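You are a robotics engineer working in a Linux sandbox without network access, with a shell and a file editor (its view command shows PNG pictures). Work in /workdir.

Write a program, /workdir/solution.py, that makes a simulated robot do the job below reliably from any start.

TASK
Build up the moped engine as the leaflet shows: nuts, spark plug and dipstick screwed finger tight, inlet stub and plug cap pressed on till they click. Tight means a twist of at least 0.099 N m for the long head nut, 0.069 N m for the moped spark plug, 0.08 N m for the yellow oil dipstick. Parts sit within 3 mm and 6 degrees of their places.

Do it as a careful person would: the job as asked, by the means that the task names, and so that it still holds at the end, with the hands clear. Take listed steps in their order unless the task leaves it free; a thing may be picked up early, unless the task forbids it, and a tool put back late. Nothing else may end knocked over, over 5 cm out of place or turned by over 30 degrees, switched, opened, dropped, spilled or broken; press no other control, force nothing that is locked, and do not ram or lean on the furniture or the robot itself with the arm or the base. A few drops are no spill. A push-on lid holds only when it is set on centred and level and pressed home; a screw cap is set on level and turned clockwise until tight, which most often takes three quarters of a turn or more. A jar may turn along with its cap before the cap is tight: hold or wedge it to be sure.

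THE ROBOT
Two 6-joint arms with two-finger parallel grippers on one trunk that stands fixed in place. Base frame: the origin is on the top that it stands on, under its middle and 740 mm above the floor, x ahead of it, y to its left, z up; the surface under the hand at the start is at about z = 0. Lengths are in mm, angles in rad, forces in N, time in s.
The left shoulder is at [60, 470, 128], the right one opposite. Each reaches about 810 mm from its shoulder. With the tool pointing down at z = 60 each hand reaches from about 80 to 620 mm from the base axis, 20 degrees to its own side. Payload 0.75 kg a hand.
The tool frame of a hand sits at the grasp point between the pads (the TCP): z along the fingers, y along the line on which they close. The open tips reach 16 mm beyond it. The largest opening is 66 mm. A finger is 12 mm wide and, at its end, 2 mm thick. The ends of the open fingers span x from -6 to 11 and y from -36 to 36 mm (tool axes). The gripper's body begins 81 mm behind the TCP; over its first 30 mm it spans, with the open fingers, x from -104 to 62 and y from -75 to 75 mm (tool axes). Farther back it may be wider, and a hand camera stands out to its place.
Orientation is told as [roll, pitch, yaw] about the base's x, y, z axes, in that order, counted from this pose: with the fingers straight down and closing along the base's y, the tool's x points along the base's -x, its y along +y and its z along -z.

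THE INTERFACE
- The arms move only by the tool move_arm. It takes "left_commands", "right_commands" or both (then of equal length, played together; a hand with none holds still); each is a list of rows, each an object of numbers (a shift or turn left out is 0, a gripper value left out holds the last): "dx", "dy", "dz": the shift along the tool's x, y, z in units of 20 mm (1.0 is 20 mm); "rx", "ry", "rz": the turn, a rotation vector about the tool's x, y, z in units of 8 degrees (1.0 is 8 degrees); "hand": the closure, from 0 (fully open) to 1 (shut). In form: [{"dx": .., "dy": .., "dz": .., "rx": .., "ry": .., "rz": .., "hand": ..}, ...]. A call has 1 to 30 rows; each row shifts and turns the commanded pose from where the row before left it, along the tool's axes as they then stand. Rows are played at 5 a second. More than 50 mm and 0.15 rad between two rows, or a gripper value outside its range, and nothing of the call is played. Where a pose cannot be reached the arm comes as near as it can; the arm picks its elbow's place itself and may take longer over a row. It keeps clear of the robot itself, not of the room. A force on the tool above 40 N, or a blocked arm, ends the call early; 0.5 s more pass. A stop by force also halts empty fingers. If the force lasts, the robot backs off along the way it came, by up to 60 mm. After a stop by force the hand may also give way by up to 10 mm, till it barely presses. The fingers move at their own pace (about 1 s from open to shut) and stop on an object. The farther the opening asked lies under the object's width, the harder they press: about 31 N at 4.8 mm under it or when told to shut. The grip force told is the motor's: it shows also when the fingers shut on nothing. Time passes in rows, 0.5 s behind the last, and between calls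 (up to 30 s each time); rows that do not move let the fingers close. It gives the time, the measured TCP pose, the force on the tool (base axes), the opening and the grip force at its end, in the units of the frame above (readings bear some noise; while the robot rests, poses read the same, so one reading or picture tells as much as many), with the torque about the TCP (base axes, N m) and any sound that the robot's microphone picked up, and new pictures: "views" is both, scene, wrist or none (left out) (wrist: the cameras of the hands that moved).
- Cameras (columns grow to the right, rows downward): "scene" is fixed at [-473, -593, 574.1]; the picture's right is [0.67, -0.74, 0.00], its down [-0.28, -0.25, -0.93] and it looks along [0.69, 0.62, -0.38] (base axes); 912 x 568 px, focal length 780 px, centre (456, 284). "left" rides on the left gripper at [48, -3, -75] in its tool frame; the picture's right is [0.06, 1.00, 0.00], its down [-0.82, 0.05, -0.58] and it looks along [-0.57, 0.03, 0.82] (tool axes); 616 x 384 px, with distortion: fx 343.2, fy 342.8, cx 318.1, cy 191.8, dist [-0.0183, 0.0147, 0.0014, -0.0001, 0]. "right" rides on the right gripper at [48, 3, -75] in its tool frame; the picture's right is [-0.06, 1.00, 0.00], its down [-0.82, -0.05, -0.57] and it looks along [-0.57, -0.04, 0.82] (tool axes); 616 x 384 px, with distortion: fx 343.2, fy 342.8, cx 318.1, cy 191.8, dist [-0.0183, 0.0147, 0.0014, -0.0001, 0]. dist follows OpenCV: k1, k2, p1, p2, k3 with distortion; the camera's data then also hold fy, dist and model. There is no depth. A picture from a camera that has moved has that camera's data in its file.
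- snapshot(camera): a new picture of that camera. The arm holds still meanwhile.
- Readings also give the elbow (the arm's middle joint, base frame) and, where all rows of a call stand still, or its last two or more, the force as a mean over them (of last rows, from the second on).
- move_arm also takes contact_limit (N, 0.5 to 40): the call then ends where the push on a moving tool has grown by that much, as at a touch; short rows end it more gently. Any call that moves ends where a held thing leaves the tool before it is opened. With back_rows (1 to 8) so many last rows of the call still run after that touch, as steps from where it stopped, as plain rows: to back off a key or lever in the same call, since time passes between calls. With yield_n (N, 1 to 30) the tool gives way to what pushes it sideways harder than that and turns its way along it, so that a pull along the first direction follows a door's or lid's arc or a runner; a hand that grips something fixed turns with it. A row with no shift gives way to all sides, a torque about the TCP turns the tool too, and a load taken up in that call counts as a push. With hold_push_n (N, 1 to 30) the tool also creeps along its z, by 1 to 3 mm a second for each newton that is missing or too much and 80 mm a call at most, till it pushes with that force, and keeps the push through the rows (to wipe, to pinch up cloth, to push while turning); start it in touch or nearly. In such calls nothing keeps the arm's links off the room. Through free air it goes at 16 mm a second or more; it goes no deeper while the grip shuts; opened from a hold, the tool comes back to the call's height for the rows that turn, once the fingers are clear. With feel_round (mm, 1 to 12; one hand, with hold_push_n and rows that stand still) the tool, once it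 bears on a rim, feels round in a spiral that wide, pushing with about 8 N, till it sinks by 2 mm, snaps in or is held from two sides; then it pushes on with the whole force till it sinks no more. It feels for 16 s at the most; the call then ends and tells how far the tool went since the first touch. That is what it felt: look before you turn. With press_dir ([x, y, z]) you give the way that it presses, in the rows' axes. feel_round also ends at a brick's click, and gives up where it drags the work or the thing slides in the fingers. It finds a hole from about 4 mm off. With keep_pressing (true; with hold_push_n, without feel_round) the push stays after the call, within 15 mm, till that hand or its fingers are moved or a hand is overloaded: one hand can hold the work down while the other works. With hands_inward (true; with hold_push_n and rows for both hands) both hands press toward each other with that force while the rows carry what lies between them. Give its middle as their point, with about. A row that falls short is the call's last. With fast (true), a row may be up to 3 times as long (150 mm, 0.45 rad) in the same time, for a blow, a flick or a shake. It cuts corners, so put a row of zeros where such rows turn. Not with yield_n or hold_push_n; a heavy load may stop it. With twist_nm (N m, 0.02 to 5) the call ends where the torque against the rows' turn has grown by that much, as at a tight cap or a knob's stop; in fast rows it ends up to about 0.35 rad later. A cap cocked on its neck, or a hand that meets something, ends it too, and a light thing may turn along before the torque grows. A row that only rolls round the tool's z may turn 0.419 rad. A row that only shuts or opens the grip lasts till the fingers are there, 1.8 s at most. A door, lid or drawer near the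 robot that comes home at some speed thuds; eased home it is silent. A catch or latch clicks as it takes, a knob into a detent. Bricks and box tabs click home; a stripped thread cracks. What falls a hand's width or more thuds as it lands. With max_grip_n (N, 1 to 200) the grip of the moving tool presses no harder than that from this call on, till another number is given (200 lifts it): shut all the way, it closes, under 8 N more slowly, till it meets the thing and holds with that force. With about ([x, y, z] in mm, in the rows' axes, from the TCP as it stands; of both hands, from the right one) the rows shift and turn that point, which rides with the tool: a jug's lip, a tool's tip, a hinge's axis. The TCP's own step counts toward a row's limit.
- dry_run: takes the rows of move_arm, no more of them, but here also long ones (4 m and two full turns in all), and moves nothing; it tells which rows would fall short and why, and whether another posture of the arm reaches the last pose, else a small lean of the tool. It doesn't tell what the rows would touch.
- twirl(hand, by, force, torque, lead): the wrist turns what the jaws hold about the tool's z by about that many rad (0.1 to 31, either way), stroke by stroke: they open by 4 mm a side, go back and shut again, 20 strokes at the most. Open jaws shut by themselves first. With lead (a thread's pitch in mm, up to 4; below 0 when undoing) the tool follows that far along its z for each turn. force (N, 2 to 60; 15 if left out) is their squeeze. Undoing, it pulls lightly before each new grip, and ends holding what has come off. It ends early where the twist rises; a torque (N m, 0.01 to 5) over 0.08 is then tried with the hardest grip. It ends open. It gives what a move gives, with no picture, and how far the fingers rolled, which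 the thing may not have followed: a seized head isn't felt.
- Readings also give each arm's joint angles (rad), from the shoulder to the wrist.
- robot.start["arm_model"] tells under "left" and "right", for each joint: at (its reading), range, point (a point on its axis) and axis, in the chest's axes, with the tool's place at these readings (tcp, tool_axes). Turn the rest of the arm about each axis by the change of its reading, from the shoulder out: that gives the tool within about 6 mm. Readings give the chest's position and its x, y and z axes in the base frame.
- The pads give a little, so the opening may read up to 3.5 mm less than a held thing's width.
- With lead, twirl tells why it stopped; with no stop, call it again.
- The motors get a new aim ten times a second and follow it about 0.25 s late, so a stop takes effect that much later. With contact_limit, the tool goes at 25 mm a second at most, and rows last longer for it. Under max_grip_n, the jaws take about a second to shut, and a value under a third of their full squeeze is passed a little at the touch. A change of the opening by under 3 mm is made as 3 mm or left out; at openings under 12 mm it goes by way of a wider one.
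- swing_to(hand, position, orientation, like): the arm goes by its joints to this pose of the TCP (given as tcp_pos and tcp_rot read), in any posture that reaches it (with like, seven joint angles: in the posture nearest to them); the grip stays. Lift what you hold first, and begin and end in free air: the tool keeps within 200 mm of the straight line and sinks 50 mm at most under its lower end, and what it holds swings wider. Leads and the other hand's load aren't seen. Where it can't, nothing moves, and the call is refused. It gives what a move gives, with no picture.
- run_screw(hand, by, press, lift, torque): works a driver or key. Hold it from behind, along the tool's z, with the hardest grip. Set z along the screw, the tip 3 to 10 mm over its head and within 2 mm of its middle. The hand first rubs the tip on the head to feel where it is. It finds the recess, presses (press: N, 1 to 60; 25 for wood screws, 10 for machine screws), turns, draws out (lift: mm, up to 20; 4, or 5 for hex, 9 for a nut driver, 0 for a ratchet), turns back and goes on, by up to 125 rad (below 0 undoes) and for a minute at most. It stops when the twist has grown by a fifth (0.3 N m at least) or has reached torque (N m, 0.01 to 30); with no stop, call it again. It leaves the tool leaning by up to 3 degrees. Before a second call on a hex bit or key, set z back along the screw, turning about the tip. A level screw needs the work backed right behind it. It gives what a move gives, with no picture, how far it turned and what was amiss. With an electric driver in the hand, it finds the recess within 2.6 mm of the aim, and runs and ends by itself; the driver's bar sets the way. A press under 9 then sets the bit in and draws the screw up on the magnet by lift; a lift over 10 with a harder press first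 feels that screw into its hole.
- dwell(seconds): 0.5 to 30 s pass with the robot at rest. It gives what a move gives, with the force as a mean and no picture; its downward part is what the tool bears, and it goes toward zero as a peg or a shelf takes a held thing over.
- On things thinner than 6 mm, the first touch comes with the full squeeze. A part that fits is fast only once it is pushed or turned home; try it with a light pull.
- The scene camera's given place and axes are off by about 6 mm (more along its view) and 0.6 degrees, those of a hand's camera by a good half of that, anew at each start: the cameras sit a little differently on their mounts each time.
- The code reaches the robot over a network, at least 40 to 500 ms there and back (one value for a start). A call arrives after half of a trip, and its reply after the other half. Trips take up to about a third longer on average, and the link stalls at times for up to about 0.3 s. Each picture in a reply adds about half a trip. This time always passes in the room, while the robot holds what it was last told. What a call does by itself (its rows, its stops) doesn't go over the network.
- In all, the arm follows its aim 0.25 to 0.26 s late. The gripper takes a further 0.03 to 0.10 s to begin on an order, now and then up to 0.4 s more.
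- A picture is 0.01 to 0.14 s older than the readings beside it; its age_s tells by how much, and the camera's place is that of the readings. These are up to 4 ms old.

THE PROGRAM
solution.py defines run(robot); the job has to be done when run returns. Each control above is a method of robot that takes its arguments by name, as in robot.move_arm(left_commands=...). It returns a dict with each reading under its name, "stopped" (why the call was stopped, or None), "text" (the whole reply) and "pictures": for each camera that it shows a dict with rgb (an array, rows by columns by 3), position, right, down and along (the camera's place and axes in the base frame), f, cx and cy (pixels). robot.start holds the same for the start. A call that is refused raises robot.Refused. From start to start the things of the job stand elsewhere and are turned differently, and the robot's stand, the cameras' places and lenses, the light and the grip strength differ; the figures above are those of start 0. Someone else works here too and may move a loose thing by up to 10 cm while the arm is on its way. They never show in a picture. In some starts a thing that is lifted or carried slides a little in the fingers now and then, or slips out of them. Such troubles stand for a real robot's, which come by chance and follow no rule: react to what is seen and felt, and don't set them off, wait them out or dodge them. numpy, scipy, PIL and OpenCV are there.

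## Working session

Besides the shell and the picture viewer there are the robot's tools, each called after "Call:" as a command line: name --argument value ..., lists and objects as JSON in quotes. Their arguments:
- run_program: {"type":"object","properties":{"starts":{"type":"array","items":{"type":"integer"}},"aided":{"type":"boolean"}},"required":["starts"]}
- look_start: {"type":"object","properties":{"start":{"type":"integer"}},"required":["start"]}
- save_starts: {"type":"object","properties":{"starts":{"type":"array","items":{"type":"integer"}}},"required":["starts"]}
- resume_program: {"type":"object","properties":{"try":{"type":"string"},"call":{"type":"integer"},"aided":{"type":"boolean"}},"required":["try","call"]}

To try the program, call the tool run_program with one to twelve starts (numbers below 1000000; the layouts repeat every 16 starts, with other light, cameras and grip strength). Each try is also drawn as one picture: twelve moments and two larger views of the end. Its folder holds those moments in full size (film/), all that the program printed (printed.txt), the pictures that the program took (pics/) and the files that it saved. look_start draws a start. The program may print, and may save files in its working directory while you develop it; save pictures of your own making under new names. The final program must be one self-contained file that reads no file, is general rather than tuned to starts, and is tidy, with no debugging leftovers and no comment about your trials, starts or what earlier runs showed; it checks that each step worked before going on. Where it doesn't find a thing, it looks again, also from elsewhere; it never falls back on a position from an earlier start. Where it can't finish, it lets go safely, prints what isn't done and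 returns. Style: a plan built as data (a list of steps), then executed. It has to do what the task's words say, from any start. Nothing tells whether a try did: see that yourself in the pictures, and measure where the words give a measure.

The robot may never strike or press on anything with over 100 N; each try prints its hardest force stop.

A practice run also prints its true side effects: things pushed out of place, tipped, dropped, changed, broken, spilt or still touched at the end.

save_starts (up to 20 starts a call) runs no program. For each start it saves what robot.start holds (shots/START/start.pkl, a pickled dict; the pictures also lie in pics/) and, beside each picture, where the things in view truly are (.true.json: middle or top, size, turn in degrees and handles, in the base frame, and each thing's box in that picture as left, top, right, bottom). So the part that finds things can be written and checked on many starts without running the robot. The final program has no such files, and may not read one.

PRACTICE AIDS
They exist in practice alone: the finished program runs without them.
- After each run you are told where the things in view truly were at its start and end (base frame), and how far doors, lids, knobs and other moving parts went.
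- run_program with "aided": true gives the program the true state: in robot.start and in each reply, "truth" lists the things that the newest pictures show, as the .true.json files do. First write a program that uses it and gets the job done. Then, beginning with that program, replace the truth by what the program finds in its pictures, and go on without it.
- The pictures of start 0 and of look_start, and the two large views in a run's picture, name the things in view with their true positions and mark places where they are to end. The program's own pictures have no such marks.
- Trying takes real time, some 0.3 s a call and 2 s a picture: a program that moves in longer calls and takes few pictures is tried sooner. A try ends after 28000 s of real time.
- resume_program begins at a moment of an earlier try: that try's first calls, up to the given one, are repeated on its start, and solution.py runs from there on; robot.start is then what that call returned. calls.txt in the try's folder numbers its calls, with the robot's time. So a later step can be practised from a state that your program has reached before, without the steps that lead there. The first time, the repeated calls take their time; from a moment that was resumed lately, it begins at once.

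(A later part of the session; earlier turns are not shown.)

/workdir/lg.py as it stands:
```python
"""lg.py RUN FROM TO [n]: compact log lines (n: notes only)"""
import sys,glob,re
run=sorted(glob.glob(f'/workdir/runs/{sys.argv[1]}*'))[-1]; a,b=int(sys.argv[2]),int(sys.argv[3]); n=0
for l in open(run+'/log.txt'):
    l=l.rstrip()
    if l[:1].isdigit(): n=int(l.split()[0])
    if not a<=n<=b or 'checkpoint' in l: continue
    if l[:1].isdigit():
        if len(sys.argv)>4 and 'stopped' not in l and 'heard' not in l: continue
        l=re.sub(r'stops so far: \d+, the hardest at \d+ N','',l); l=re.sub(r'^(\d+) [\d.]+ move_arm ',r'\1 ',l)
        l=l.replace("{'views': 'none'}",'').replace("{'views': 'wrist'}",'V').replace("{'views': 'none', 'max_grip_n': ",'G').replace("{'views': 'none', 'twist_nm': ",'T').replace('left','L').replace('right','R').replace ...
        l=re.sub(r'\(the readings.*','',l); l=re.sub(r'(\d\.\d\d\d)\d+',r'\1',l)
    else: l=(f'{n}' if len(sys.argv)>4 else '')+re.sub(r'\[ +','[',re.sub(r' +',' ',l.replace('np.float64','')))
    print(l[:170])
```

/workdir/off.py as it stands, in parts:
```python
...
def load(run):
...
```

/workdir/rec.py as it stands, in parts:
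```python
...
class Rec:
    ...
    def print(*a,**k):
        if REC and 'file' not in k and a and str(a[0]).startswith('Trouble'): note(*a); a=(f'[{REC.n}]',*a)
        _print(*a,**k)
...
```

```bash
cd /workdir && cat src/65_grips.py src/70_choice.py; cat rec.py; cat exp/full.py
```

```text
# ------------------------------------------------------------------- grips

class Waist:
    """A level z of a part at which the fingers can close on a certain width.

    headings are those, in degrees, along which they can close (None: any), or with lengthwise they close along
    the part's axis. out is how far the place lies off that axis, and off where it is to lie along the tool's x.
    """

    def __init__(self, z, width, headings=None, out=0.0, off=PAD, lengthwise=False):
        self.z, self.width, self.out, self.off = z, width, out, off
        self.round, self.lengthwise = headings is None, lengthwise
        self.angles = np.radians(range(0, 180, 15) if self.round else headings)


class Holds:
    """How a kind of part is held: with the fingertips down to the waist top to mount it, at a low waist to
    hand it over, and at a spare one to get it out of a corner.

    stands tells that it can be left upright on the table. squeeze and weight are in N.
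    """

    def __init__(self, top, low=(), spare=(), stands=True, squeeze=200, weight=0.0):
        self.top, self.low, self.waists = top, low, [*low, *spare]
        self.stands, self.squeeze, self.weight = stands, squeeze, weight


HOLDS = {
    REED: Holds(Waist(33, 25.8), [Waist(18, 27, [0]), Waist(22, 19, [90])], [Waist(38, 25.8)]),
    STUB: Holds(Waist(17, 36), [Waist(6, 36)], [Waist(25, 36), Waist(16, 31.7, lengthwise=True)], squeeze=8),
    DIPSTICK: Holds(Waist(34, 11.4, [90], off=0), [Waist(17.5, 14.2)],
                    [Waist(30, 27.4), Waist(41, 11.4, [90]), Waist(41, 23.4, [0]), Waist(12, 5.6)], stands=False),
    BASE_GASKET: Holds(Waist(-3, 61, [0, 90]), squeeze=6),
    HEAD_GASKET: Holds(Waist(-3, 61, [0, 90]), squeeze=6),
    BARREL: Holds(Waist(52, 22.4, [0, 90, 180, 270], out=34.8), weight=2.0),
    HEAD: Holds(Waist(18, 30.8, [90]), weight=1.0),
    WASHER: Holds(Waist(-3, 16.8)),
    NUT: Holds(Waist(15, 14, [30, 90, 150], off=0), [Waist(4, 14.5)], [Waist(13.5, 14.5), Waist(13.5, 26.6, lengthwise=True)]),
    PLUG: Holds(Waist(40, 11.6, off=0), [Waist(22, 22)], [Waist(42, 11.6)]),
    CAP: Holds(Waist(24, 19), [Waist(9, 19)],
               [Waist(22, 19), Waist(33, 19), Waist(46, 11.6), Waist(25.8, 51.7, lengthwise=True)]),
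}


class Grip:
    """A hold at a waist of a part, with the fingertips depth beyond the point at; T is the tool in the part's frame."""

    def __init__(self, waist, at, approach, closing, depth):
        self.waist, self.width, self.at, self.depth = waist, waist.width, at, depth
        across = np.cross(closing, approach)
        self.T = pose(at - waist.off * across - (TIP - depth) * approach, np.c_[across, closing, approach])

    def shallower(self):
        """This grip, and the same with the fingertips ever less deep."""
        yield self
        for depth in (7, 5.5, 4, 3):
            if depth < self.depth and self.depth > 4:
                yield Grip(self.waist, self.at, self.T[:3, 2], self.T[:3, 1], depth)


@lru_cache(maxsize=None)
def top_grips(kind):
    waist = HOLDS[kind].top
    return [Grip(waist, Z * (waist.z + 4) + waist.out * heading(a), -Z, side * heading(a), 4)
            for a in waist.angles for side in (1, -1)]


def other_grips(kind, T):
    """The grips at other waists that come down on a part at pose T."""
    up = T[2, :3]
    for waist in HOLDS[kind].waists:
        for closing in [Z] if waist.lengthwise else map(heading, waist.angles + np.arctan2(-up[0], up[1]) * waist.round):
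            if abs(up @ closing) < 0.52:
                down = -unit(up - (up @ closing) * closing)
                for lean in np.radians(range(-48, 49, 12)):
                    approach = exp(closing * lean) @ down
                    yield from (Grip(waist, Z * waist.z, approach, side * closing, 9) for side in (1, -1))


def ends_of(kind, T):
    """The pose of a part, and for one whose ends are alike also that with its ends changed over."""
    return [T, T @ shift(z=27) @ turn(X, np.pi)] if kind is NUT else [T]


def spun_like(kind, T, like):
    """T turned about its own z to lie as like does, where that makes next to no difference to the part."""
    return frame(T[:3, 3], T[:3, 2], like[:3, 0]) if kind.turns in (0, 6) else T


def at_rest(kind, T):
    """T set level, and down on what it lies on, where it is off by no more than an error of measurement."""
    if angle_between(T[:3, 2], Z) < (12 if kind is WASHER else 5) * DEG:
        T = frame(apply(T, kind.shape.middle), Z, T[:3, 0]) @ pose(-kind.shape.middle)
    lowest = apply(T, kind.shape.corners)[:, 2].min()
    floor = min(kind.floors, key=lambda z: abs(z - lowest))
    return shift(z=floor - lowest if abs(floor - lowest) < 2 or lowest < 0 else 0) @ T


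def comfort(arm, T):
    """How well the arm reaches T: at most 0, and minus infinity if it does not."""
    q = arm.joints(T)
    if q is None:
        return -np.inf
    cramped = np.maximum(0.45 - np.minimum(q - JOINT_LOW, JOINT_HIGH - q), 0)
    return -8 * (cramped ** 2).sum() - 0.05 * q[5] ** 2 - 0.3 * q[3] ** 2


def widest_room(space, T, width):
    """The room that fingers about to close on this width have on both their sides, and the opening for it."""
    return max((min(margin, space.clearance(T, hand_clouds(opening))), opening)
               for margin in (6, 4, 2.5) for opening in [min(round(width + 2 * margin), round(WIDEST))])


# ------------------------------------------------------ choosing how to move

HOVER = 8.0
STANDOFF = 32.0


def best_seat(arm, step, engine, held, opening, space, needed=0.0):
    """The turn of the step's seat at which this hold suits the arm best, with a score, or None."""
    options = []
    for k in range(step.turns):
        seat = engine.T @ step.seat @ turn(Z, 2 * np.pi * k / step.turns)
        low, high = (seat @ shift(z=height) @ inv(held) for height in (step.drop, step.entry + HOVER + 4))
        score = comfort(arm, low) + comfort(arm, high)
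        if score > -np.inf:
            room = space.clearance(shift(z=2) @ low, hand_clouds(round(opening)))
            if room > needed:
                options.append((score + min(room, 8) / 3, seat))
    return max(options, key=lambda option: option[0], default=None)


def mounting_grips(arm, step, engine, space):
    """The grips with which the arm can mount the step's part."""
    def fits(grip):
        return best_seat(arm, step, engine, inv(grip.T), min(grip.width + 8, WIDEST), space, 1) is not None

    grips = top_grips(step.kind)
    return grips * fits(grips[0]) if step.turns > 4 else list(filter(fits, grips))


def meeting(giver, taker, kind, held, width, grips, space, tries=400):
    """Where in the air the taker can take over the part: its pose, the end taken and one of the grips; or None."""
    giving = inv(held)
    hand = Space([(hand_shape(round(width)), giving), (hand_shape(round(width + 10)), giving @ shift(z=-10))], table=False)
    grips = [(min(hand.clearance(end @ grip.T @ shift(z=-back), hand_clouds(round(grip.width + 12))) for back in (0, 25)), end, grip)
             for end in ends_of(kind, np.eye(4)) for grip in grips
             if grip.T[:3, 2] @ end[:3, :3].T @ giving[:3, 2] < 0.5]
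    grips = sorted((option for option in grips if option[0] > 1), key=lambda option: -option[0])[:8]
    random, options = np.random.default_rng(0), []
    for k in range(tries * bool(grips)):
        room, end, grip = grips[k % len(grips)]
        taking = end @ grip.T
        between = frame(taking[:3, 3], giving[:3, 2] - taking[:3, 2], giving[:3, 2] + taking[:3, 2] + giving[:3, 0] / 50)
        place = frame(random.uniform((150, -120, 170), (300, 120, 360)), Y * SIDE[taker.hand], -Z)
        T = nudge(place, random.normal(0, (0, 0, 0, 0.3, 0.45, 0.5))) @ inv(between)
        score = comfort(giver, T @ giving) + comfort(taker, T @ taking)
        if score > -np.inf:
            options.append((score + comfort(taker, T @ taking @ shift(z=-45)) + min(room, 4) / 4 - T[2, 3] / 500, T, end, grip))
    for score, T, end, grip in sorted(options, key=lambda option: -option[0])[:20]:
        tools = (T @ giving, T @ giving @ shift(z=-50), T @ end @ grip.T, T @ end @ grip.T @ shift(z=-45))
        if score > -5 and all(space.clearance(tool, hand_clouds(30)) > 20 for tool in tools):
            return T, end, grip
    return None


def parking(arm, picked, space):
    """A pose on the table, in reach of both arms, at which the arm can leave its load much as it was picked."""
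    axis = picked[:3, 2]
    tilt = angle_between(axis, Z)
    lying = pose(R=picked[:3, :3]) if abs(axis[2]) > 0.9999 else \
        turn(np.cross(Z, axis), np.round(tilt / (np.pi / 2)) * np.pi / 2 - tilt) @ pose(R=picked[:3, :3])
    shape = arm.load.kind.shape
    lowest = min(apply(lying, shape.corners)[:, 2].min(), apply(lying @ inv(arm.held), Z * (TIP + 1.5))[2])
    lying = pose(-apply(lying, shape.middle) * (1, 1, 0) - Z * lowest) @ lying
    spots = [(min(space.free_round(x, y), 70) / 12 + sum(comfort(a, tool_at((x, y, 40))) for a in arm.team.values())
              - norm((x - 160, y + 30 * SIDE[arm.hand])) / 100, x, y) for x in range(80, 330, 12) for y in range(-120, 121, 12)]
    for _, x, y in sorted(spots, reverse=True)[:30]:
        options = []
        for yaw in np.radians(range(0, 360, 30)):
            T = shift(x, y) @ turn(Z, yaw) @ lying
            tool = T @ inv(arm.held)
            score = comfort(arm, tool) + comfort(arm, shift(z=STANDOFF) @ tool)
            if score > -np.inf and space.clearance(shift(z=8) @ tool, hand_clouds(round(arm.width + 12))) > 4:
                options.append((score, T))
        if options:
            return max(options, key=lambda option: option[0])[1]
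    raise Trouble("there is no room to put a part down")


def best_pick(part, final, space, bare):
    """The score, arm, grip, opening and pose of the part with which it gets to its seat most surely.

    final gives each arm's mounting grips; space holds all but the part, and bare only what is mounted.
    Best is a grip that can mount the part; next come a part that is left upright or handed over to be taken
    again, and last one that is laid aside as it is.
    """
    kind, holds, options, best = part.kind, HOLDS[part.kind], [], (-np.inf,)
    own = Space([(kind.shape, np.eye(4))], table=False)
    for T in ends_of(kind, part.T):
        for grip in [*top_grips(kind), *other_grips(kind, T)]:
            tool = T @ grip.T
            for arm in final if tool[2, 2] < -0.6 else ():
                ease = comfort(arm, tool) - 4 * (1 + tool[2, 2]) - 6 * tool[2, 1] ** 2
                if grip.waist is holds.top:
                    ease -= 0 if grip in final[arm] else 3 if holds.stands else 20
                else:
                    ease -= 4 if final[arm.other] and grip.waist in holds.low else 10
                if ease > -np.inf:
                    options.append((ease, arm, T, grip))
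    for ease, arm, T, deepest in sorted(options, key=lambda option: -option[0]):
        if ease < best[0]:
            break
        top = deepest.waist is holds.top
        grip = next((grip for grip in deepest.shallower()
                     if space.clearance(T @ grip.T @ shift(z=-4.5 * top), hand_clouds(round(grip.width + 4))) > 0.3
                     and (top or own.clearance(grip.T, hand_clouds(round(grip.width + 2))) > -0.3)), None)
        if grip:
            room, opening = widest_room(space, T @ grip.T @ shift(z=-4 - 4 * top), grip.width)
            before = T @ grip.T @ shift(z=-STANDOFF)
            score = ease + comfort(arm, before) - max(4 - room, 0) ** 2 / 3 - max(5.5 - grip.depth, 0) / 2 * (not top)
            if grip.waist.z < 0 and space.clearance(T @ grip.T, hand_clouds(round(grip.width))) < 2:
                score -= 2
            if not top and min(own.clearance(grip.T @ shift(x), hand_clouds(round(grip.width + 2))) for x in (-2, 2)) < -0.3:
                score -= 1.5
            if score > best[0] and space.clearance(before, hand_clouds(opening)) > 1:
                if final[arm.other] and grip.waist in holds.low and \
                        not meeting(arm, arm.other, kind, inv(grip.T), grip.width, final[arm.other], bare, 100):
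                    score -= 6
                if score > best[0]:
                    best = score, arm, grip, opening, T
    return best if len(best) > 1 else None


# ---- development only
import pickle, time, traceback, os, sys
np.set_printoptions(suppress=True,linewidth=200,precision=2)
class Rec:
    def __init__(s,robot,n=0):
        s.r=robot; s.start=robot.start; s.Refused=robot.Refused; s.last=robot.start; s.n=n; s.f=open('log.txt','w'); s.small=open('log.pkl','wb')
    def __getattr__(s,name):
        def f(**kw):
            s.n+=1
            r=getattr(s.r,name)(**kw); s.last=r
            pickle.dump((s.n,name,kw,{k:v for k,v in r.items() if k!='pictures'}),s.small); s.small.flush()
            if name=='snapshot': print(s.n,name,kw,file=s.f,flush=True); return r
            std=('clock','left_','right_','chest','left joints','right joints')
            extra=[l for l in r['text'].split('\n') if l.strip() and not l.startswith(std)]
            h='left' if 'left_commands' in kw or kw.get('hand')=='left' or kw.get('camera')=='left' else 'right'
            opts={k:v for k,v in kw.items() if not k.endswith('commands') and k not in('position','orientation')}
            print(s.n,r['clock'],name,h,len(kw.get(h+'_commands',())),opts,r[h+'_tcp_pos'],r[h+'_ft_force'],r[h+'_wrist_torque'],r[h+'_gripper_width'],r[h+'_gripper_force'],r['stopped'] or '',*extra,file=s.f,flush=True)
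            return r
        return f
REC=None
def note(*a):
    if REC: print('  #',*a,file=REC.f,flush=True)
def shared():
    d={'K'+k.name:k for k in globals().values() if isinstance(k,Kind)}
    for k,h in HOLDS.items():
        for i,w in enumerate([h.top,*h.waists]): d[f'W{k.name}{i}']=w
    d.update({'S'+k.name:k.shape for k in list(d.values()) if isinstance(k,Kind)})
    d.update({f'P{i}':p for i,p in enumerate(PLAN)})
    d['robot']=REC
    return d
def dump(obj,path):
    ids={id(v):k for k,v in shared().items() if v is not None}
    class P(pickle.Pickler):
        def persistent_id(s,o): return ids.get(id(o))
        def reducer_override(s,o):
            if isinstance(o,type) and o.__module__==Arm.__module__ and o.__name__ in globals(): return eval,("__import__('builtins')._G['%s']"%o.__name__,)
            return NotImplemented
    with open(path,'wb') as f: P(f).dump(obj)
def undump(path):
    import builtins; builtins._G=globals(); d=shared()
    class U(pickle.Unpickler):
        def persistent_load(s,k): return d.get(k)
    return U(open(path,'rb')).load()
def checkpoint(bench,tag):
    os.makedirs('ck',exist_ok=True); dump(bench,f'ck/{REC.n}.pkl'); note('checkpoint',REC.n,tag)
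    with open('ck/list.txt','a') as f: print(REC.n,tag,file=f)
def overlay(view,items,centre,half,size=240,text=''):
    uv=view.project(centre); sc=size/2/max(half*view.f/max(view.depth(centre),20),25)
    M=np.array([[sc,0,size/2-sc*uv[0]],[0,sc,size/2-sc*uv[1]]]); im=(255*(cv2.warpAffine(view.rgb,M,(size,size),flags=cv2.INTER_CUBIC)/255.)**.7).astype(np.uint8)
    for shape,T,screens,col in items:
        for p in Edges(shape,T,view,screens).uv[::2]@M[:,:2].T+M[:,2]: cv2.circle(im,(int(p[0]*16),int(p[1]*16)),6,col,-1,cv2.LINE_AA,4)
    im=im[::-1,::-1].copy(); cv2.putText(im,text,(2,12),0,.42,(0,255,0)); return im
_fit,_find,_busy,_count=fit,find,[0],[0]
def shot(shape,T,views,screens,text,extra=None):
    os.makedirs('dbg',exist_ok=True); _count[0]+=1
    pts=apply(T,shape.points); c=(pts.min(0)+pts.max(0))/2; half=np.ptp(shape.points,axis=0).max()*0.62+6
    ims=[overlay(v,[(shape,T,screens,(255,0,255))],c,half,text=f'{REC.n} {text}' if i==0 else '') for i,v in enumerate(views[-3:])]
    if ims: cv2.imwrite(f'dbg/{REC.n:04d}_{_count[0]:03d}.jpg',np.hstack(ims)[:,:,::-1])
    if extra and os.path.exists('/workdir/KEEP'): dump(extra,f'dbg/{REC.n:04d}_{_count[0]:03d}.pkl')
def fit(shape,T,views,spread,reach=4.0,screens=(),axes=np.eye(3),pivot=None):
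    r=_fit(shape,T,views,spread,reach,screens,axes,pivot)
    who=sys._getframe(1).f_code.co_name
    if REC and not _busy[0] and who not in('find_leaflet','<genexpr>','<listcomp>','__init__'):
        p=pose(shape.middle if pivot is None else pivot); d=gap(T@p,r[0]@p)
        note('fit',who,'moved',d[:3].round(1),(d[3:]/DEG).round(1),f'q{r[1]:.2f} n{r[2]:.0f}'); shot(shape,r[0],views,screens,f'{who} {r[1]:.2f}',(shape,T,views,spread,reach,screens,axes,pivot))
    return r
def find(*a,**k):
    _busy[0]+=1
    try: return _find(*a,**k)
    finally: _busy[0]-=1
if 'refit_held' in globals():
    _refit_held=refit_held
    def refit_held(arm,*a,**k):
        before=arm.held; _busy[0]+=1
        try: q=_refit_held(arm,*a,**k)
        finally: _busy[0]-=1
        p=pose(arm.grip.at); d=gap(before@p,arm.held@p); e=gap(inv(arm.grip.T)@p,arm.held@p); v=arm.view.in_hand()
        note('held moved',d[:3].round(1),(d[3:]/DEG).round(1),'off plan',e[:3].round(1),(e[3:]/DEG).round(1),f'q{q:.2f}'); shot(arm.load.kind.shape,arm.held,[v],(),f'held {q:.2f}',(arm.load.kind.shape,before,[v]))
        return q
    _witness=witness; _differs=differs; _seen=[]
    def differs(arm,held,*a):
        if sys._getframe(1).f_code.co_name=='witness': L=sys._getframe(1).f_locals; _seen.append((held,L['quality'],L['tool'],L['views'],L['screens'],arm.held))
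        return _differs(arm,held,*a)
    def witness(b,arm):
        g0=arm.grasped; _busy[0]+=1; _seen.clear()
        try: _witness(b,arm)
        finally: _busy[0]-=1
        if not _seen: note('witness NOTHING'); return
        held,q,tool,got,scr,before=_seen[0]
        p=pose(arm.grip.at); e=gap(inv(arm.grip.T)@p,held@p); d=gap(before@p,held@p)
        note('witness',[int(norm(v.eye-arm.load.middle)) for v in got],'sees',d[:3].round(1),(d[3:]/DEG).round(1),'off plan',e[:3].round(1),(e[3:]/DEG).round(1),f'q{q:.2f}','ADOPTED'*(arm.grasped is not g0))
        shot(arm.load.kind.shape,tool@held,got,scr,f'witness {q:.2f}',(arm.load.kind.shape,tool@before,got,scr))
def wrapfn(name,after):
    f=globals()[name]
    def g(*a,**k):
        try: r=f(*a,**k)
        except Trouble as e:
            note(name,'TROUBLE',e); raise
        after(r,*a,**k); return r
    globals()[name]=g
def _where(arm,seat): return apply(inv(seat),arm.load.T[:3,3]).round(1)
if 'sits' in globals():
    wrapfn('bring',lambda r,b,step,part: checkpoint(b,'brought '+step.kind.name))
    wrapfn('enter',lambda r,b,arm,step,seat: note('entered',_where(arm,seat)-Z*step.entry))
    def _sat(r,b,step,part):
        seat=part.seat if part.seat is not None else b.engine.T@step.seat
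        note('sits',r,apply(inv(seat),part.T[:3,3]).round(1),part.lost)
    wrapfn('sits',_sat)
    _max_fit=[]
    def _done(r,b,step): print(f'{step.kind.name.split()[-1]}@{REC.n}',end=' '); checkpoint(b,'mounted '+step.kind.name)
    wrapfn('carry_out',_done)
    _sight=Bench.sight
    def sight(b,part,views,radius=None,floors=()):
        before=part.middle; r=_sight(b,part,views,radius,floors)
        note('sight',part.kind.name,len(views),radius,r,before.round(),'->',part.middle.round(1),'axis',part.T[:3,2].round(2))
        if views: shot(part.kind.shape,part.T,best_views(part.middle,views,())[::-1] or views,screens_of(b.others(part)),f'sight {r}')
        return r
    Bench.sight=sight
    _inspect=Bench.inspect
    def inspect(b,arm,thing,*a,**k):
        b.last_views=v=_inspect(b,arm,thing,*a,**k); return v
    Bench.inspect=inspect
    wrapfn('sits',lambda r,b,step,part: shot(part.kind.shape,part.T,b.last_views,screens_of(b.others(part)),f'sits {r}'))
    _pick_for=pick_for
    def pick_for(b,part,final):
        t=time.time(); p=_pick_for(b,part,final)
        note('pick',part.kind.name,part.middle.round(),p and (round(p[0],1),p[1].hand,'z',p[2].waist.z,'d',p[2].depth,'open',p[3],'tilt',round(angle_between((p[4]@p[2].T)[:3,2],-Z)/DEG)),f'{time.time()-t:.1f}s'); return p
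    _print=print
    def print(*a,**k):
        if REC and 'file' not in k and a and str(a[0]).startswith('Trouble'): note(*a); a=(f'[{REC.n}]',*a)
        _print(*a,**k)
def begin(robot,make):
    """the bench, fresh or from the checkpoint named in /workdir/RESUME"""
    global REC
    if robot.start['clock']>0.5:
        path=open('/workdir/RESUME').read().strip(); REC=Rec(robot,int(os.path.basename(path)[:-4])); bench=undump(path)
        for t in bench.things:
            for k,v in (('lost',False),('seat',None),('picked',t.T),('fitter',None),('guided',False),('fast',False)): t.__dict__.setdefault(k,v)
        for a in bench.arms.values():
            a.read(robot.start); a.__dict__.setdefault('heard','')
        return bench,True
    REC=Rec(robot); return make(REC),False

def run(robot):
    b,resumed=begin(robot,Bench)
    if not resumed: b.survey(); checkpoint(b,'survey')
    done=sum(t.mounted for t in b.things)-1
    for step in PLAN[done:]:
        try: carry_out(b,step)
        except Trouble as e: print('GAVE UP',e); return
        except Exception: traceback.print_exc(file=sys.stdout); return
    for arm in b.arms.values(): b.retire(arm)
    print('ALL DONE')
```

```bash
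cd /workdir && cat runs/033_start0/printed.txt | head -30; cat runs/033_start0/ck/list.txt | tr '\n' ';'; python3 lg.py 033_start0 395 480 | cut -c1-190
```

```text
block@56 stub@118 [130] Trouble: the dipstick slipped out of the fingers.
dipstick@235 gasket@261 barrel@280 gasket@300 head@319 washer@357 washer@396 [428] Trouble: the washer sits askew in the fingers.
washer@465 [508] Trouble: the washer is not to be found.
[521] Trouble: the washer is not where it was.
[562] Trouble: the washer is not to be found.
[601] Trouble: the washer is not to be found.
[637] Trouble: the washer is not to be found.
[677] Trouble: the washer is not to be found.
[717] Trouble: the washer is not to be found.
GAVE UP the washer could not be mounted
30 survey;40 brought reed block;56 mounted reed block;85 brought inlet stub;118 mounted inlet stub;161 brought dipstick;235 mounted dipstick;246 brought green base gasket;261 mounted green base gasket;269 brought barrel;280 mounted barrel;288 brought copper head gasket;300 mounted copper head gasket;308 brought cylinder head;319 mounted cylinder head;342 brought washer;357 mounted washer;380 brought washer;396 mounted washer;421 brought washer;447 brought washer;465 mounted washer;395 L 10 V [273.2 200.0 261.7] [1.1 -2.8 0.3] [0.03 0.02 0.04] 24.8 0.0
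396 L 30 V [266.7 195.2 264.3] [2.0 -2.7 1.6] [0.05 0.03 0.02] 24.8 0.1
 # fit best_fit moved [0.2 -0.1 -0.9] [0.6 -0.2 1.4] q0.72 n433
 # fit best_fit moved [0.2 -0.1 -4.1] [0.7 -0.1 0.8] q0.72 n435
 # fit best_fit moved [0. -0.4 -0.6] [0.7 -0.4 0.3] q0.39 n462
 # sits True [-0.2 0. -0.6] False
 # pick washer [209. -96. 21.] ((-3.0), 'right', 'z', -3, 'd', 4, 'open', 29, 'tilt', 4) 0.0s
 # pick washer [207. -216. 21.] ((-3.0), 'right', 'z', -3, 'd', 4, 'open', 29, 'tilt', 2) 0.0s
 # pick washer [207. -216. 21.] ((-3.0), 'right', 'z', -3, 'd', 4, 'open', 29, 'tilt', 2) 0.0s
397 L 15  [272.6 404.7 291.8] [-1.6 -0.1 -1.9] [-0.04 -0.04 -0.03] 24.8 0.0
398 R 13 V [226.8 -204.5 87.0] [-1.6 -2.6 -0.7] [-0.03 0.02 0.0] 26.9 0.0
399 R 22 V [219.5 -223.1 87.2] [0.8 1.0 -0.2] [0.0 -0.04 -0.01] 26.9 0.1
 # sight washer 2 33.53287759199674 True [207. -216. 21.] -> [191.5 -215.5 13.5] axis [0. 0. 1.]
 # pick washer [192. -216. 13.] ((-5.1), 'right', 'z', -3, 'd', 4, 'open', 25, 'tilt', 0) 0.0s
400 R 2 G200} [219.6 -223.5 87.1] [0.6 2.4 -0.4] [0.02 0.02 -0.05] 24.0 0.0
401 R 28 V [199.3 -213.9 54.2] [0.4 -0.7 0.7] [0.04 0.0 0.03] 24.0 0.0
402 R 3  [199.4 -211.5 37.6] [0.4 0.4 1.6] [-0.06 0.01 0.05] 24.0 0.2
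403 R 2  [196.6 -215.0 37.8] [1.5 1.7 -1.1] [-0.08 0.04 -0.02] 24.0 0.1
404 R 2  [196.5 -214.7 38.3] [1.0 1.7 -1.4] [-0.04 0.0 -0.06] 24.0 0.1
405 R 2  [197.1 -212.1 39.0] [1.7 2.0 -0.5] [-0.06 0.0 -0.01] 24.0 0.1
406 R 3  [198.6 -211.8 27.7] [-1.8 -1.4 15.5] [-0.29 0.17 0.04] 24.1 0.9
407 R 2 G200} [198.7 -213.0 27.7] [-1.3 -3.1 15.1] [-0.18 0.12 0.04] 15.8 30.5
408 R 7 V [199.6 -212.9 61.1] [0.0 -0.2 -2.9] [0.02 -0.01 -0.05] 15.8 30.6
 # held moved [-0.3 -0.5 -0.1] [0. -0.2 -0. ] off plan [1.4 -0.5 2.7] [0. 0.2 -0. ] q0.60
409 R 24 V [141.6 44.1 33.5] [-0.5 -5.3 -0.1] [0.01 -0.02 -0.04] 15.8 31.1
 # held moved [-0.2 -0.1 0.2] [-0. 0.5 0. ] off plan [1.2 -0.5 3. ] [0. 0.6 0. ] q0.60
410 R 5  [142.1 44.2 16.3] [0.5 0.7 1.7] [-0.03 0.01 0.02] 15.8 30.8
411 R 2 G200} [142.4 43.2 15.6] [0.3 -1.5 2.5] [0.05 0.06 -0.04] 26.7 0.0
412 R 4  [141.9 41.5 44.2] [-0.5 -0.1 -1.3] [0.02 -0.03 -0.01] 26.9 0.0
 # pick washer [142. 37. 1.] ((-2.0), 'left', 'z', -3, 'd', 4, 'open', 29, 'tilt', 0) 0.0s
413 R 19  [273.5 -400.0 288.3] [-2.2 -0.8 -3.2] [0.01 0.01 -0.02] 26.9 0.1
414 L 19 V [139.2 47.5 70.2] [0.8 2.7 0.9] [0.03 -0.01 0.03] 24.8 0.0
415 L 21 V [154.9 39.4 66.1] [-1.2 2.5 -0.8] [0.01 -0.06 0.04] 24.8 0.1
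 # sight washer 2 33.53287759199674 True [142. 37. 1.] -> [140.9 35.4 1.5] axis [0. 0. 1.]
 # pick washer [141. 35. 1.] ((-2.0), 'left', 'z', -3, 'd', 4, 'open', 29, 'tilt', 0) 0.0s
416 L 2 G200} [155.9 38.8 66.1] [-0.7 1.4 -0.6] [0.04 0.04 0.01] 28.7 0.0
417 L 18 V [142.1 28.0 47.4] [-0.2 3.3 0.3] [0.03 0.05 0.02] 28.7 0.1
418 L 4  [143.1 30.4 25.8] [-0.8 -0.6 1.6] [0.02 0.02 0.04] 28.7 0.0
419 L 3  [142.5 30.6 16.0] [0.2 1.8 11.3] [0.12 0.2 -0.07] 28.6 0.1
420 L 2 G200} [142.2 30.0 15.9] [-0.6 -0.5 9.9] [0.2 -0.02 -0.01] 15.6 31.3
421 L 7 V [142.6 32.0 45.6] [-0.3 0.2 -1.2] [-0.09 0.04 0.04] 15.6 31.5
 # held moved [-0.2 -0.1 0.2] [0. 0.3 -0. ] off plan [0.2 -0.1 3.2] [0. 0.7 -0. ] q0.56
422 L 16 V [267.5 111.9 257.5] [0.1 0.0 -2.2] [-0.05 -0.01 0.07] 15.6 31.0
423 L 11 V [310.1 112.9 256.0] [-1.8 2.0 -2.1] [-0.03 0.03 0.03] 15.6 30.4
424 L 26 V [242.0 91.5 274.5] [0.4 -0.8 -0.6] [0.03 -0.02 -0.01] 15.6 31.2
 # fit line_up moved [-0.1 -0.7 -0.1] [-0. -0. -0.] q0.49 n254
425 L 18 V [269.2 124.2 233.4] [1.7 -3.4 0.1] [0.07 0.0 0.05] 15.6 31.1
 # held moved [0.1 -0.1 -0.1] [-0. -0.3 0. ] off plan [0.4 -0.3 3.1] [0. 0.4 -0. ] q0.64
426 R 20 V [203.3 16.7 244.9] [0.1 -2.5 -2.8] [-0.04 0.0 -0.08] 26.9 0.0
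427 R 25 V [336.1 17.3 243.8] [4.9 5.9 2.1] [-0.04 0.08 0.02] 26.9 0.1
 # held moved [-0.2 -0.5 5.2] [0. -16.1 0. ] off plan [0.2 -0.8 8.3] [0. -15.7 0. ] q0.16
428 R 27  [272.7 -401.0 290.2] [2.0 1.8 1.5] [0.03 -0.01 0.02] 26.9 0.1
 # witness [222, 224] sees [-0.1 -0.2 5.3] [0. -16.1 0. ] off plan [0.2 -0.5 8.4] [0. -15.6 0. ] q0.65 ADOPTED
 # enter TROUBLE the washer sits askew in the fingers
 # Trouble: the washer sits askew in the fingers.
429 snapshot {'camera': 'L'}
 # held moved [-0.5 -0.3 -0.1] [0. 0. -0.] off plan [-0.4 -1.1 8.2] [0. -15.6 -0. ] q0.22
430 R 20 V [201.2 19.7 245.0] [-0.3 -2.9 -1.3] [-0.08 -0.01 -0.02] 26.9 0.0
431 R 26 V [332.1 19.5 241.0] [-2.0 -3.5 -1.8] [0.04 -0.03 -0.02] 26.9 0.1
 # held moved [3.9 0.2 3.9] [0. -1.4 0. ] off plan [3.5 -0.9 12.1] [0.1 -17.1 -0. ] q0.35
432 R 27  [273.0 -401.1 291.1] [2.9 0.9 1.1] [0.03 -0.05 0.03] 26.9 0.0
 # witness [225, 224] sees [4. -0. 3.9] [0. -1.4 0. ] off plan [3.6 -1.1 12.1] [0.1 -17.1 -0. ] q0.65 ADOPTED
433 L 28 V [154.1 -15.6 30.9] [0.0 0.1 2.1] [0.02 -0.02 0.05] 15.6 30.7
 # held moved [-0.8 -0.2 -0.3] [-0. 0. -0.] off plan [2.7 -1. 11.8] [0.1 -17.1 -0. ] q0.13
434 R 18 V [51.1 -83.8 75.7] [1.4 -2.1 0.1] [-0.02 0.02 -0.04] 26.9 0.0
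435 R 16 V [124.7 -125.5 74.0] [-0.2 2.7 -0.4] [-0.03 0.0 0.01] 26.9 0.1
436 R 28  [273.0 -400.2 289.0] [-1.2 -0.4 -2.3] [0.01 -0.07 0.02] 26.9 0.0
 # witness NOTHING
437 L 4  [153.9 -14.5 20.6] [-0.2 -0.8 0.6] [0.04 -0.02 0.01] 15.6 31.2
438 L 2 G200} [154.1 -13.6 19.6] [0.4 -1.8 0.9] [0.04 -0.02 0.03] 26.7 0.0
439 L 4  [163.4 -14.0 48.8] [-0.1 -0.4 -1.3] [-0.07 0.07 -0.03] 26.7 0.0
 # pick washer [140. -12. 1.] ((-2.0), 'left', 'z', -3, 'd', 4, 'open', 29, 'tilt', 0) 0.0s
440 L 9 V [159.6 -15.9 63.0] [1.0 -5.9 0.3] [0.05 0.02 0.04] 26.7 0.1
441 L 22 V [149.7 -2.4 63.6] [0.1 -2.6 -0.8] [-0.01 0.04 0.06] 26.7 0.1
 # sight washer 2 33.53287759199674 True [140. -12. 1.] -> [145.6 -12.9 1.5] axis [0. 0. 1.]
 # pick washer [146. -13. 1.] ((-2.0), 'left', 'z', -3, 'd', 4, 'open', 29, 'tilt', 0) 0.0s
442 L 2 G200} [149.2 -2.8 63.3] [1.1 -4.3 -1.3] [0.04 0.05 0.02] 29.8 0.2
443 L 13 V [148.0 -17.6 45.3] [0.3 4.1 -0.1] [-0.05 0.01 -0.04] 29.8 0.1
444 L 3  [147.9 -18.3 27.6] [0.7 -0.5 0.6] [0.06 0.0 -0.02] 29.8 0.0
445 L 3  [147.7 -17.9 15.8] [-0.5 -1.2 9.8] [0.17 0.21 -0.04] 29.6 0.0
446 L 2 G200} [147.0 -18.2 16.0] [0.2 -0.1 8.3] [0.14 -0.01 -0.03] 15.6 30.8
447 L 7 V [146.7 -14.7 44.6] [0.7 -0.4 -1.9] [-0.05 0.02 -0.02] 15.6 30.9
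 # held moved [0.2 -0.2 0.2] [0. 0.3 0. ] off plan [0.5 -0.2 3.2] [0. 0.8 0. ] q0.56
448 L 17 V [267.5 112.9 254.6] [1.5 -2.4 1.3] [-0.04 -0.06 0.04] 15.6 31.2
449 L 11 V [309.3 115.0 256.2] [-2.5 2.3 -1.3] [0.0 0.04 0.04] 15.6 30.8
450 L 26 V [241.0 92.4 273.8] [2.0 -1.7 0.3] [0.01 0.05 -0.05] 15.6 31.5
 # fit line_up moved [-0.1 -0.6 -0.1] [-0. -0. -0.] q0.51 n252
451 L 18 V [269.2 124.5 233.4] [2.2 -3.7 1.0] [0.02 0.03 0.05] 15.6 30.9
 # held moved [0.3 -0. -0.2] [0. -0.5 -0. ] off plan [0.8 -0.2 3. ] [0. 0.3 -0. ] q0.58
452 R 20 V [202.0 16.3 250.3] [-0.1 -2.9 -1.2] [-0.05 0.06 -0.03] 26.9 0.0
453 R 26 V [333.8 19.0 244.5] [4.5 5.4 2.9] [-0.05 0.06 0.01] 26.9 0.1
454 R 27  [271.5 -402.8 290.8] [1.5 0.7 1.5] [-0.01 -0.06 0.06] 26.9 0.1
 # witness [223, 221] sees [0. 0. -0.3] [-0.1 0. -0. ] off plan [0.8 -0.2 2.8] [-0.1 0.3 -0. ] q0.56
455 L 3  [268.3 124.4 229.4] [-1.5 3.2 -1.7] [0.02 0.01 -0.03] 15.6 31.2
456 L 2  [269.4 121.4 229.3] [-1.4 1.8 -0.7] [0.06 0.02 -0.03] 15.6 30.7
457 L 2  [267.9 122.8 229.7] [-0.3 2.8 -1.6] [-0.03 -0.03 -0.01] 15.6 31.0
458 L 2  [268.1 123.0 230.9] [-0.8 3.8 -1.7] [-0.07 0.0 -0.02] 15.6 30.7
459 L 7 V [269.4 122.6 218.8] [0.7 -1.9 1.7] [0.06 -0.03 0.03] 15.6 31.2
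 # held moved [-0.1 -0.1 0.1] [-0. 0.3 -0. ] off plan [0.6 -0.3 3.2] [0. 0.6 -0. ] q0.59
 # entered [-0.3 0.4 -8.7]
460 L 4  [269.6 123.2 211.5] [0.4 -2.4 0.0] [-0.05 0.02 -0.05] 15.6 31.0
461 L 2  [269.7 122.8 211.5] [0.9 -3.1 0.1] [0.05 -0.03 0.01] 15.6 31.1
462 L 2 G200} [269.0 123.5 211.6] [0.0 -0.3 -0.9] [-0.04 0.01 0.02] 24.7 0.1
463 L 4  [268.9 124.9 243.6] [-2.2 2.4 -2.5] [0.03 0.0 0.03] 24.7 0.1
464 L 10 V [262.6 110.7 265.9] [-2.4 4.1 -1.9] [-0.08 -0.03 0.06] 24.7 0.1
465 L 30 V [255.8 130.2 264.8] [1.1 -2.9 0.4] [0.09 -0.02 -0.01] 24.7 0.1
 # fit best_fit moved [0.3 -0. -1. ] [0.1 0.3 0.3] q0.72 n427
 # fit best_fit moved [0.2 -0.1 -4.4] [0. 0.5 0.9] q0.72 n432
 # fit best_fit moved [0.2 0.1 -2.9] [-0.3 -0.4 1.4] q0.43 n469
 # sits True [-0.2 -0.2 -0.9] False
 # pick washer [209. -96. 21.] ((-3.0), 'right', 'z', -3, 'd', 4, 'open', 29, 'tilt', 4) 0.0s
466 L 10  [270.5 401.6 289.9] [1.1 -1.5 1.7] [0.01 -0.06 0.06] 24.7 0.0
467 R 17 V [203.8 -101.0 85.8] [-1.5 -2.5 -0.2] [-0.01 0.03 -0.04] 26.9 0.1
468 R 21 V [224.0 -99.8 89.0] [-1.9 -2.1 -0.6] [0.03 -0.04 -0.03] 26.9 0.1
 # sight washer 2 33.53287759199674 False [209. -96. 21.] -> [208.9 -95.9 20.9] axis [0.03 -0.06 1. ]
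469 R 30  [251.7 -97.1 290.6] [-0.8 -2.8 -2.4] [0.03 0.0 0.06] 26.9 0.1
470 R 4 V [251.7 -97.0 290.9] [-0.9 -2.9 -2.5] [0.05 0.02 0.08] 26.9 0.0
471 R 12 V [253.5 -120.1 270.1] [-0.5 0.6 0.9] [-0.01 -0.04 -0.05] 26.9 0.1
472 R 18 V [143.4 -128.3 248.3] [1.4 5.3 1.2] [0.0 0.03 -0.04] 26.9 0.0
473 R 18 V [135.2 -169.0 257.8] [1.6 3.7 2.0] [-0.02 0.0 0.05] 26.9 0.1
474 R 24 V [305.3 -200.3 261.5] [-3.2 -1.3 -2.0] [0.04 0.01 -0.04] 26.9 0.0
475 R 18 V [353.0 -138.7 260.6] [-4.2 -4.5 -2.9] [0.0 -0.03 -0.02] 26.9 0.0
 # sight washer 6 143.53287759199674 True [209. -96. 21.] -> [262.5 -243. 213.2] axis [0. 0. 1.]
476 R 13 V [261.7 -254.7 280.6] [1.2 2.9 2.1] [0.0 0.04 -0.07] 26.9 0.0
477 R 22 V [255.3 -236.2 279.4] [-0.7 -1.9 -1.3] [0.01 0.02 0.03] 26.9 0.1
478 R 18 V [264.3 -260.0 277.7] [1.6 1.8 2.1] [-0.07 0.02 0.02] 26.9 0.0
 # sight washer 3 33.53287759199674 False [262. -243. 213.] -> [262.5 -243. 213.2] axis [0. 0. 1.]
479 R 19  [271.7 -401.5 292.6] [-0.5 1.1 -1.9] [0.05 0.0 -0.03] 26.9 0.0
480 L 14 V [250.8 99.8 293.2] [-0.8 3.0 -2.1] [-0.02 0.03 -0.04] 24.7 0.0
```

```bash
cd /workdir && ls runs/033_start0 | head -20; ls runs/033_start0/pics | wc -l; ls runs/033_start0/pics | sed -n '1,5p'; cat lg.py; cat an31.py; cat dv.py; ls shots | head -30
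```

```text
calls.txt
ck
dbg
film
film.png
log.pkl
log.txt
pics
printed.txt
solution.py
824
000_left.json
000_left.png
000_right.json
000_right.png
000_scene.json
"""lg.py RUN FROM TO [n]: compact log lines (n: notes only)"""
import sys,glob,re
run=sorted(glob.glob(f'/workdir/runs/{sys.argv[1]}*'))[-1]; a,b=int(sys.argv[2]),int(sys.argv[3]); n=0
for l in open(run+'/log.txt'):
    l=l.rstrip()
    if l[:1].isdigit(): n=int(l.split()[0])
    if not a<=n<=b or 'checkpoint' in l: continue
    if l[:1].isdigit():
        if len(sys.argv)>4 and 'stopped' not in l and 'heard' not in l: continue
        l=re.sub(r'stops so far: \d+, the hardest at \d+ N','',l); l=re.sub(r'^(\d+) [\d.]+ move_arm ',r'\1 ',l)
        l=l.replace("{'views': 'none'}",'').replace("{'views': 'wrist'}",'V').replace("{'views': 'none', 'max_grip_n': ",'G').replace("{'views': 'none', 'twist_nm': ",'T').replace('left','L').replace('right','R').replace(', ',' ')
        l=re.sub(r'\(the readings.*','',l); l=re.sub(r'(\d\.\d\d\d)\d+',r'\1',l)
    else: l=(f'{n}' if len(sys.argv)>4 else '')+re.sub(r'\[ +','[',re.sub(r' +',' ',l.replace('np.float64','')))
    print(l[:170])
from dv import *
import json,glob,sys
from PIL import Image
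def views_of(run,ck,last):
    run='runs/'+run; b=undump(f'{run}/ck/{ck}.pkl')
    f=open(run+'/log.pkl','rb'); V={}; files=[p for p in sorted(glob.glob(run+'/pics/*.json'),key=lambda p:int(os.path.basename(p).split('_')[0])) if '/000_' not in p]
    for a in b.arms.values(): a.load=None
    while True:
        try: n,name,kw,r=pickle.load(f)
        except EOFError: break
        if n>last: break
        if name!='snapshot':
            for a in b.arms.values(): a.read(r)
        for h,a in b.arms.items():
            if kw.get('camera')==h or kw.get('views')=='wrist' and h+'_commands' in kw:
                p=files.pop(0); assert h in p
                pic=json.load(open(p)); pic['rgb']=np.array(Image.open(p[:-4]+'png').convert('RGB'))
                a.q=joints_near(h,camera_pose(pic)@inv(a.told_mount),a.q); v=V[n]=View(a,pic); v.n=n; v.age=pic.get('age_s')
    return b,V
if __name__=='__main__':
    b,V=views_of('032_start1',64,100)
    T=b.engine.T@PLAN[1].seat
    ims=[]
    for n in (54,55,99,100):
        v=V[n]; print(n,v.age,v.tool[:3,3])
        im=(255*(v.rgb/255.)**.7).astype(np.uint8)
        for sh,U in [(ENGINE.shape,b.engine.T),(REED.shape,b.engine.T@PLAN[0].seat)]+[(STUB.shape,T)]*(n>60):
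            for p in Edges(sh,U,v).uv: cv2.circle(im,(int(p[0]*16),int(p[1]*16)),8,(255,0,255),-1,cv2.LINE_AA,4)
        ims.append(im[::-1,::-1])
    cv2.imwrite('/tmp/m.png',np.vstack([np.hstack(ims[:2]),np.hstack(ims[2:])])[:,:,::-1])
"""offline: lib + rec helpers in one namespace"""
exec(open('/workdir/lib.py').read()+open('/workdir/rec.py').read())
0
1
10
11
12
13
14
15
2
3
4
5
6
7
8
9
```

```bash
cd /workdir && python3 - <<'E'
import json,glob
for f in sorted(glob.glob('shots/0/pics/*true.json')):
    d=json.load(open(f))
    L=d if isinstance(d,list) else d.get('things',d)
    for t in L:
        if 'washer' in str(t): print(f[-22:],t)
E
```

```text
ics/000_left.true.json {'name': 'thick head washer', 'centre': [210.0, -96.0, 22.0], 'size': [17.0, 17.0, 3.0], 'yaw': -91.0, 'tilt': 0, 'foot_top_z': [20.0, 23.0]}
ics/000_left.true.json {'name': 'thick head washer', 'centre': [210.0, -136.0, 22.0], 'size': [17.0, 17.0, 3.0], 'yaw': -91.0, 'tilt': 0, 'foot_top_z': [20.0, 23.0]}
ics/000_left.true.json {'name': 'thick head washer', 'centre': [209.0, -176.0, 22.0], 'size': [17.0, 17.0, 3.0], 'yaw': -91.0, 'tilt': 0, 'foot_top_z': [20.0, 23.0]}
ics/000_left.true.json {'name': 'thick head washer', 'centre': [208.0, -216.0, 22.0], 'size': [17.0, 17.0, 3.0], 'yaw': -91.0, 'tilt': 0, 'foot_top_z': [20.0, 23.0]}
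cs/000_right.true.json {'name': 'thick head washer', 'centre': [210.0, -96.0, 22.0], 'size': [17.0, 17.0, 3.0], 'yaw': -91.0, 'tilt': 0, 'foot_top_z': [20.0, 23.0]}
cs/000_right.true.json {'name': 'thick head washer', 'centre': [210.0, -136.0, 22.0], 'size': [17.0, 17.0, 3.0], 'yaw': -91.0, 'tilt': 0, 'foot_top_z': [20.0, 23.0]}
cs/000_right.true.json {'name': 'thick head washer', 'centre': [209.0, -176.0, 22.0], 'size': [17.0, 17.0, 3.0], 'yaw': -91.0, 'tilt': 0, 'foot_top_z': [20.0, 23.0]}
cs/000_right.true.json {'name': 'thick head washer', 'centre': [208.0, -216.0, 22.0], 'size': [17.0, 17.0, 3.0], 'yaw': -91.0, 'tilt': 0, 'foot_top_z': [20.0, 23.0]}
cs/000_scene.true.json {'name': 'thick head washer', 'centre': [210.0, -96.0, 22.0], 'size': [17.0, 17.0, 3.0], 'yaw': -91.0, 'tilt': 0, 'foot_top_z': [20.0, 23.0], 'box': [524, 437, 537, 447]}
cs/000_scene.true.json {'name': 'thick head washer', 'centre': [210.0, -136.0, 22.0], 'size': [17.0, 17.0, 3.0], 'yaw': -91.0, 'tilt': 0, 'foot_top_z': [20.0, 23.0], 'box': [549, 449, 563, 459]}
cs/000_scene.true.json {'name': 'thick head washer', 'centre': [209.0, -176.0, 22.0], 'size': [17.0, 17.0, 3.0], 'yaw': -91.0, 'tilt': 0, 'foot_top_z': [20.0, 23.0], 'box': [576, 462, 590, 473]}
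cs/000_scene.true.json {'name': 'thick head washer', 'centre': [208.0, -216.0, 22.0], 'size': [17.0, 17.0, 3.0], 'yaw': -91.0, 'tilt': 0, 'foot_top_z': [20.0, 23.0], 'box': [604, 476, 619, 487]}
```

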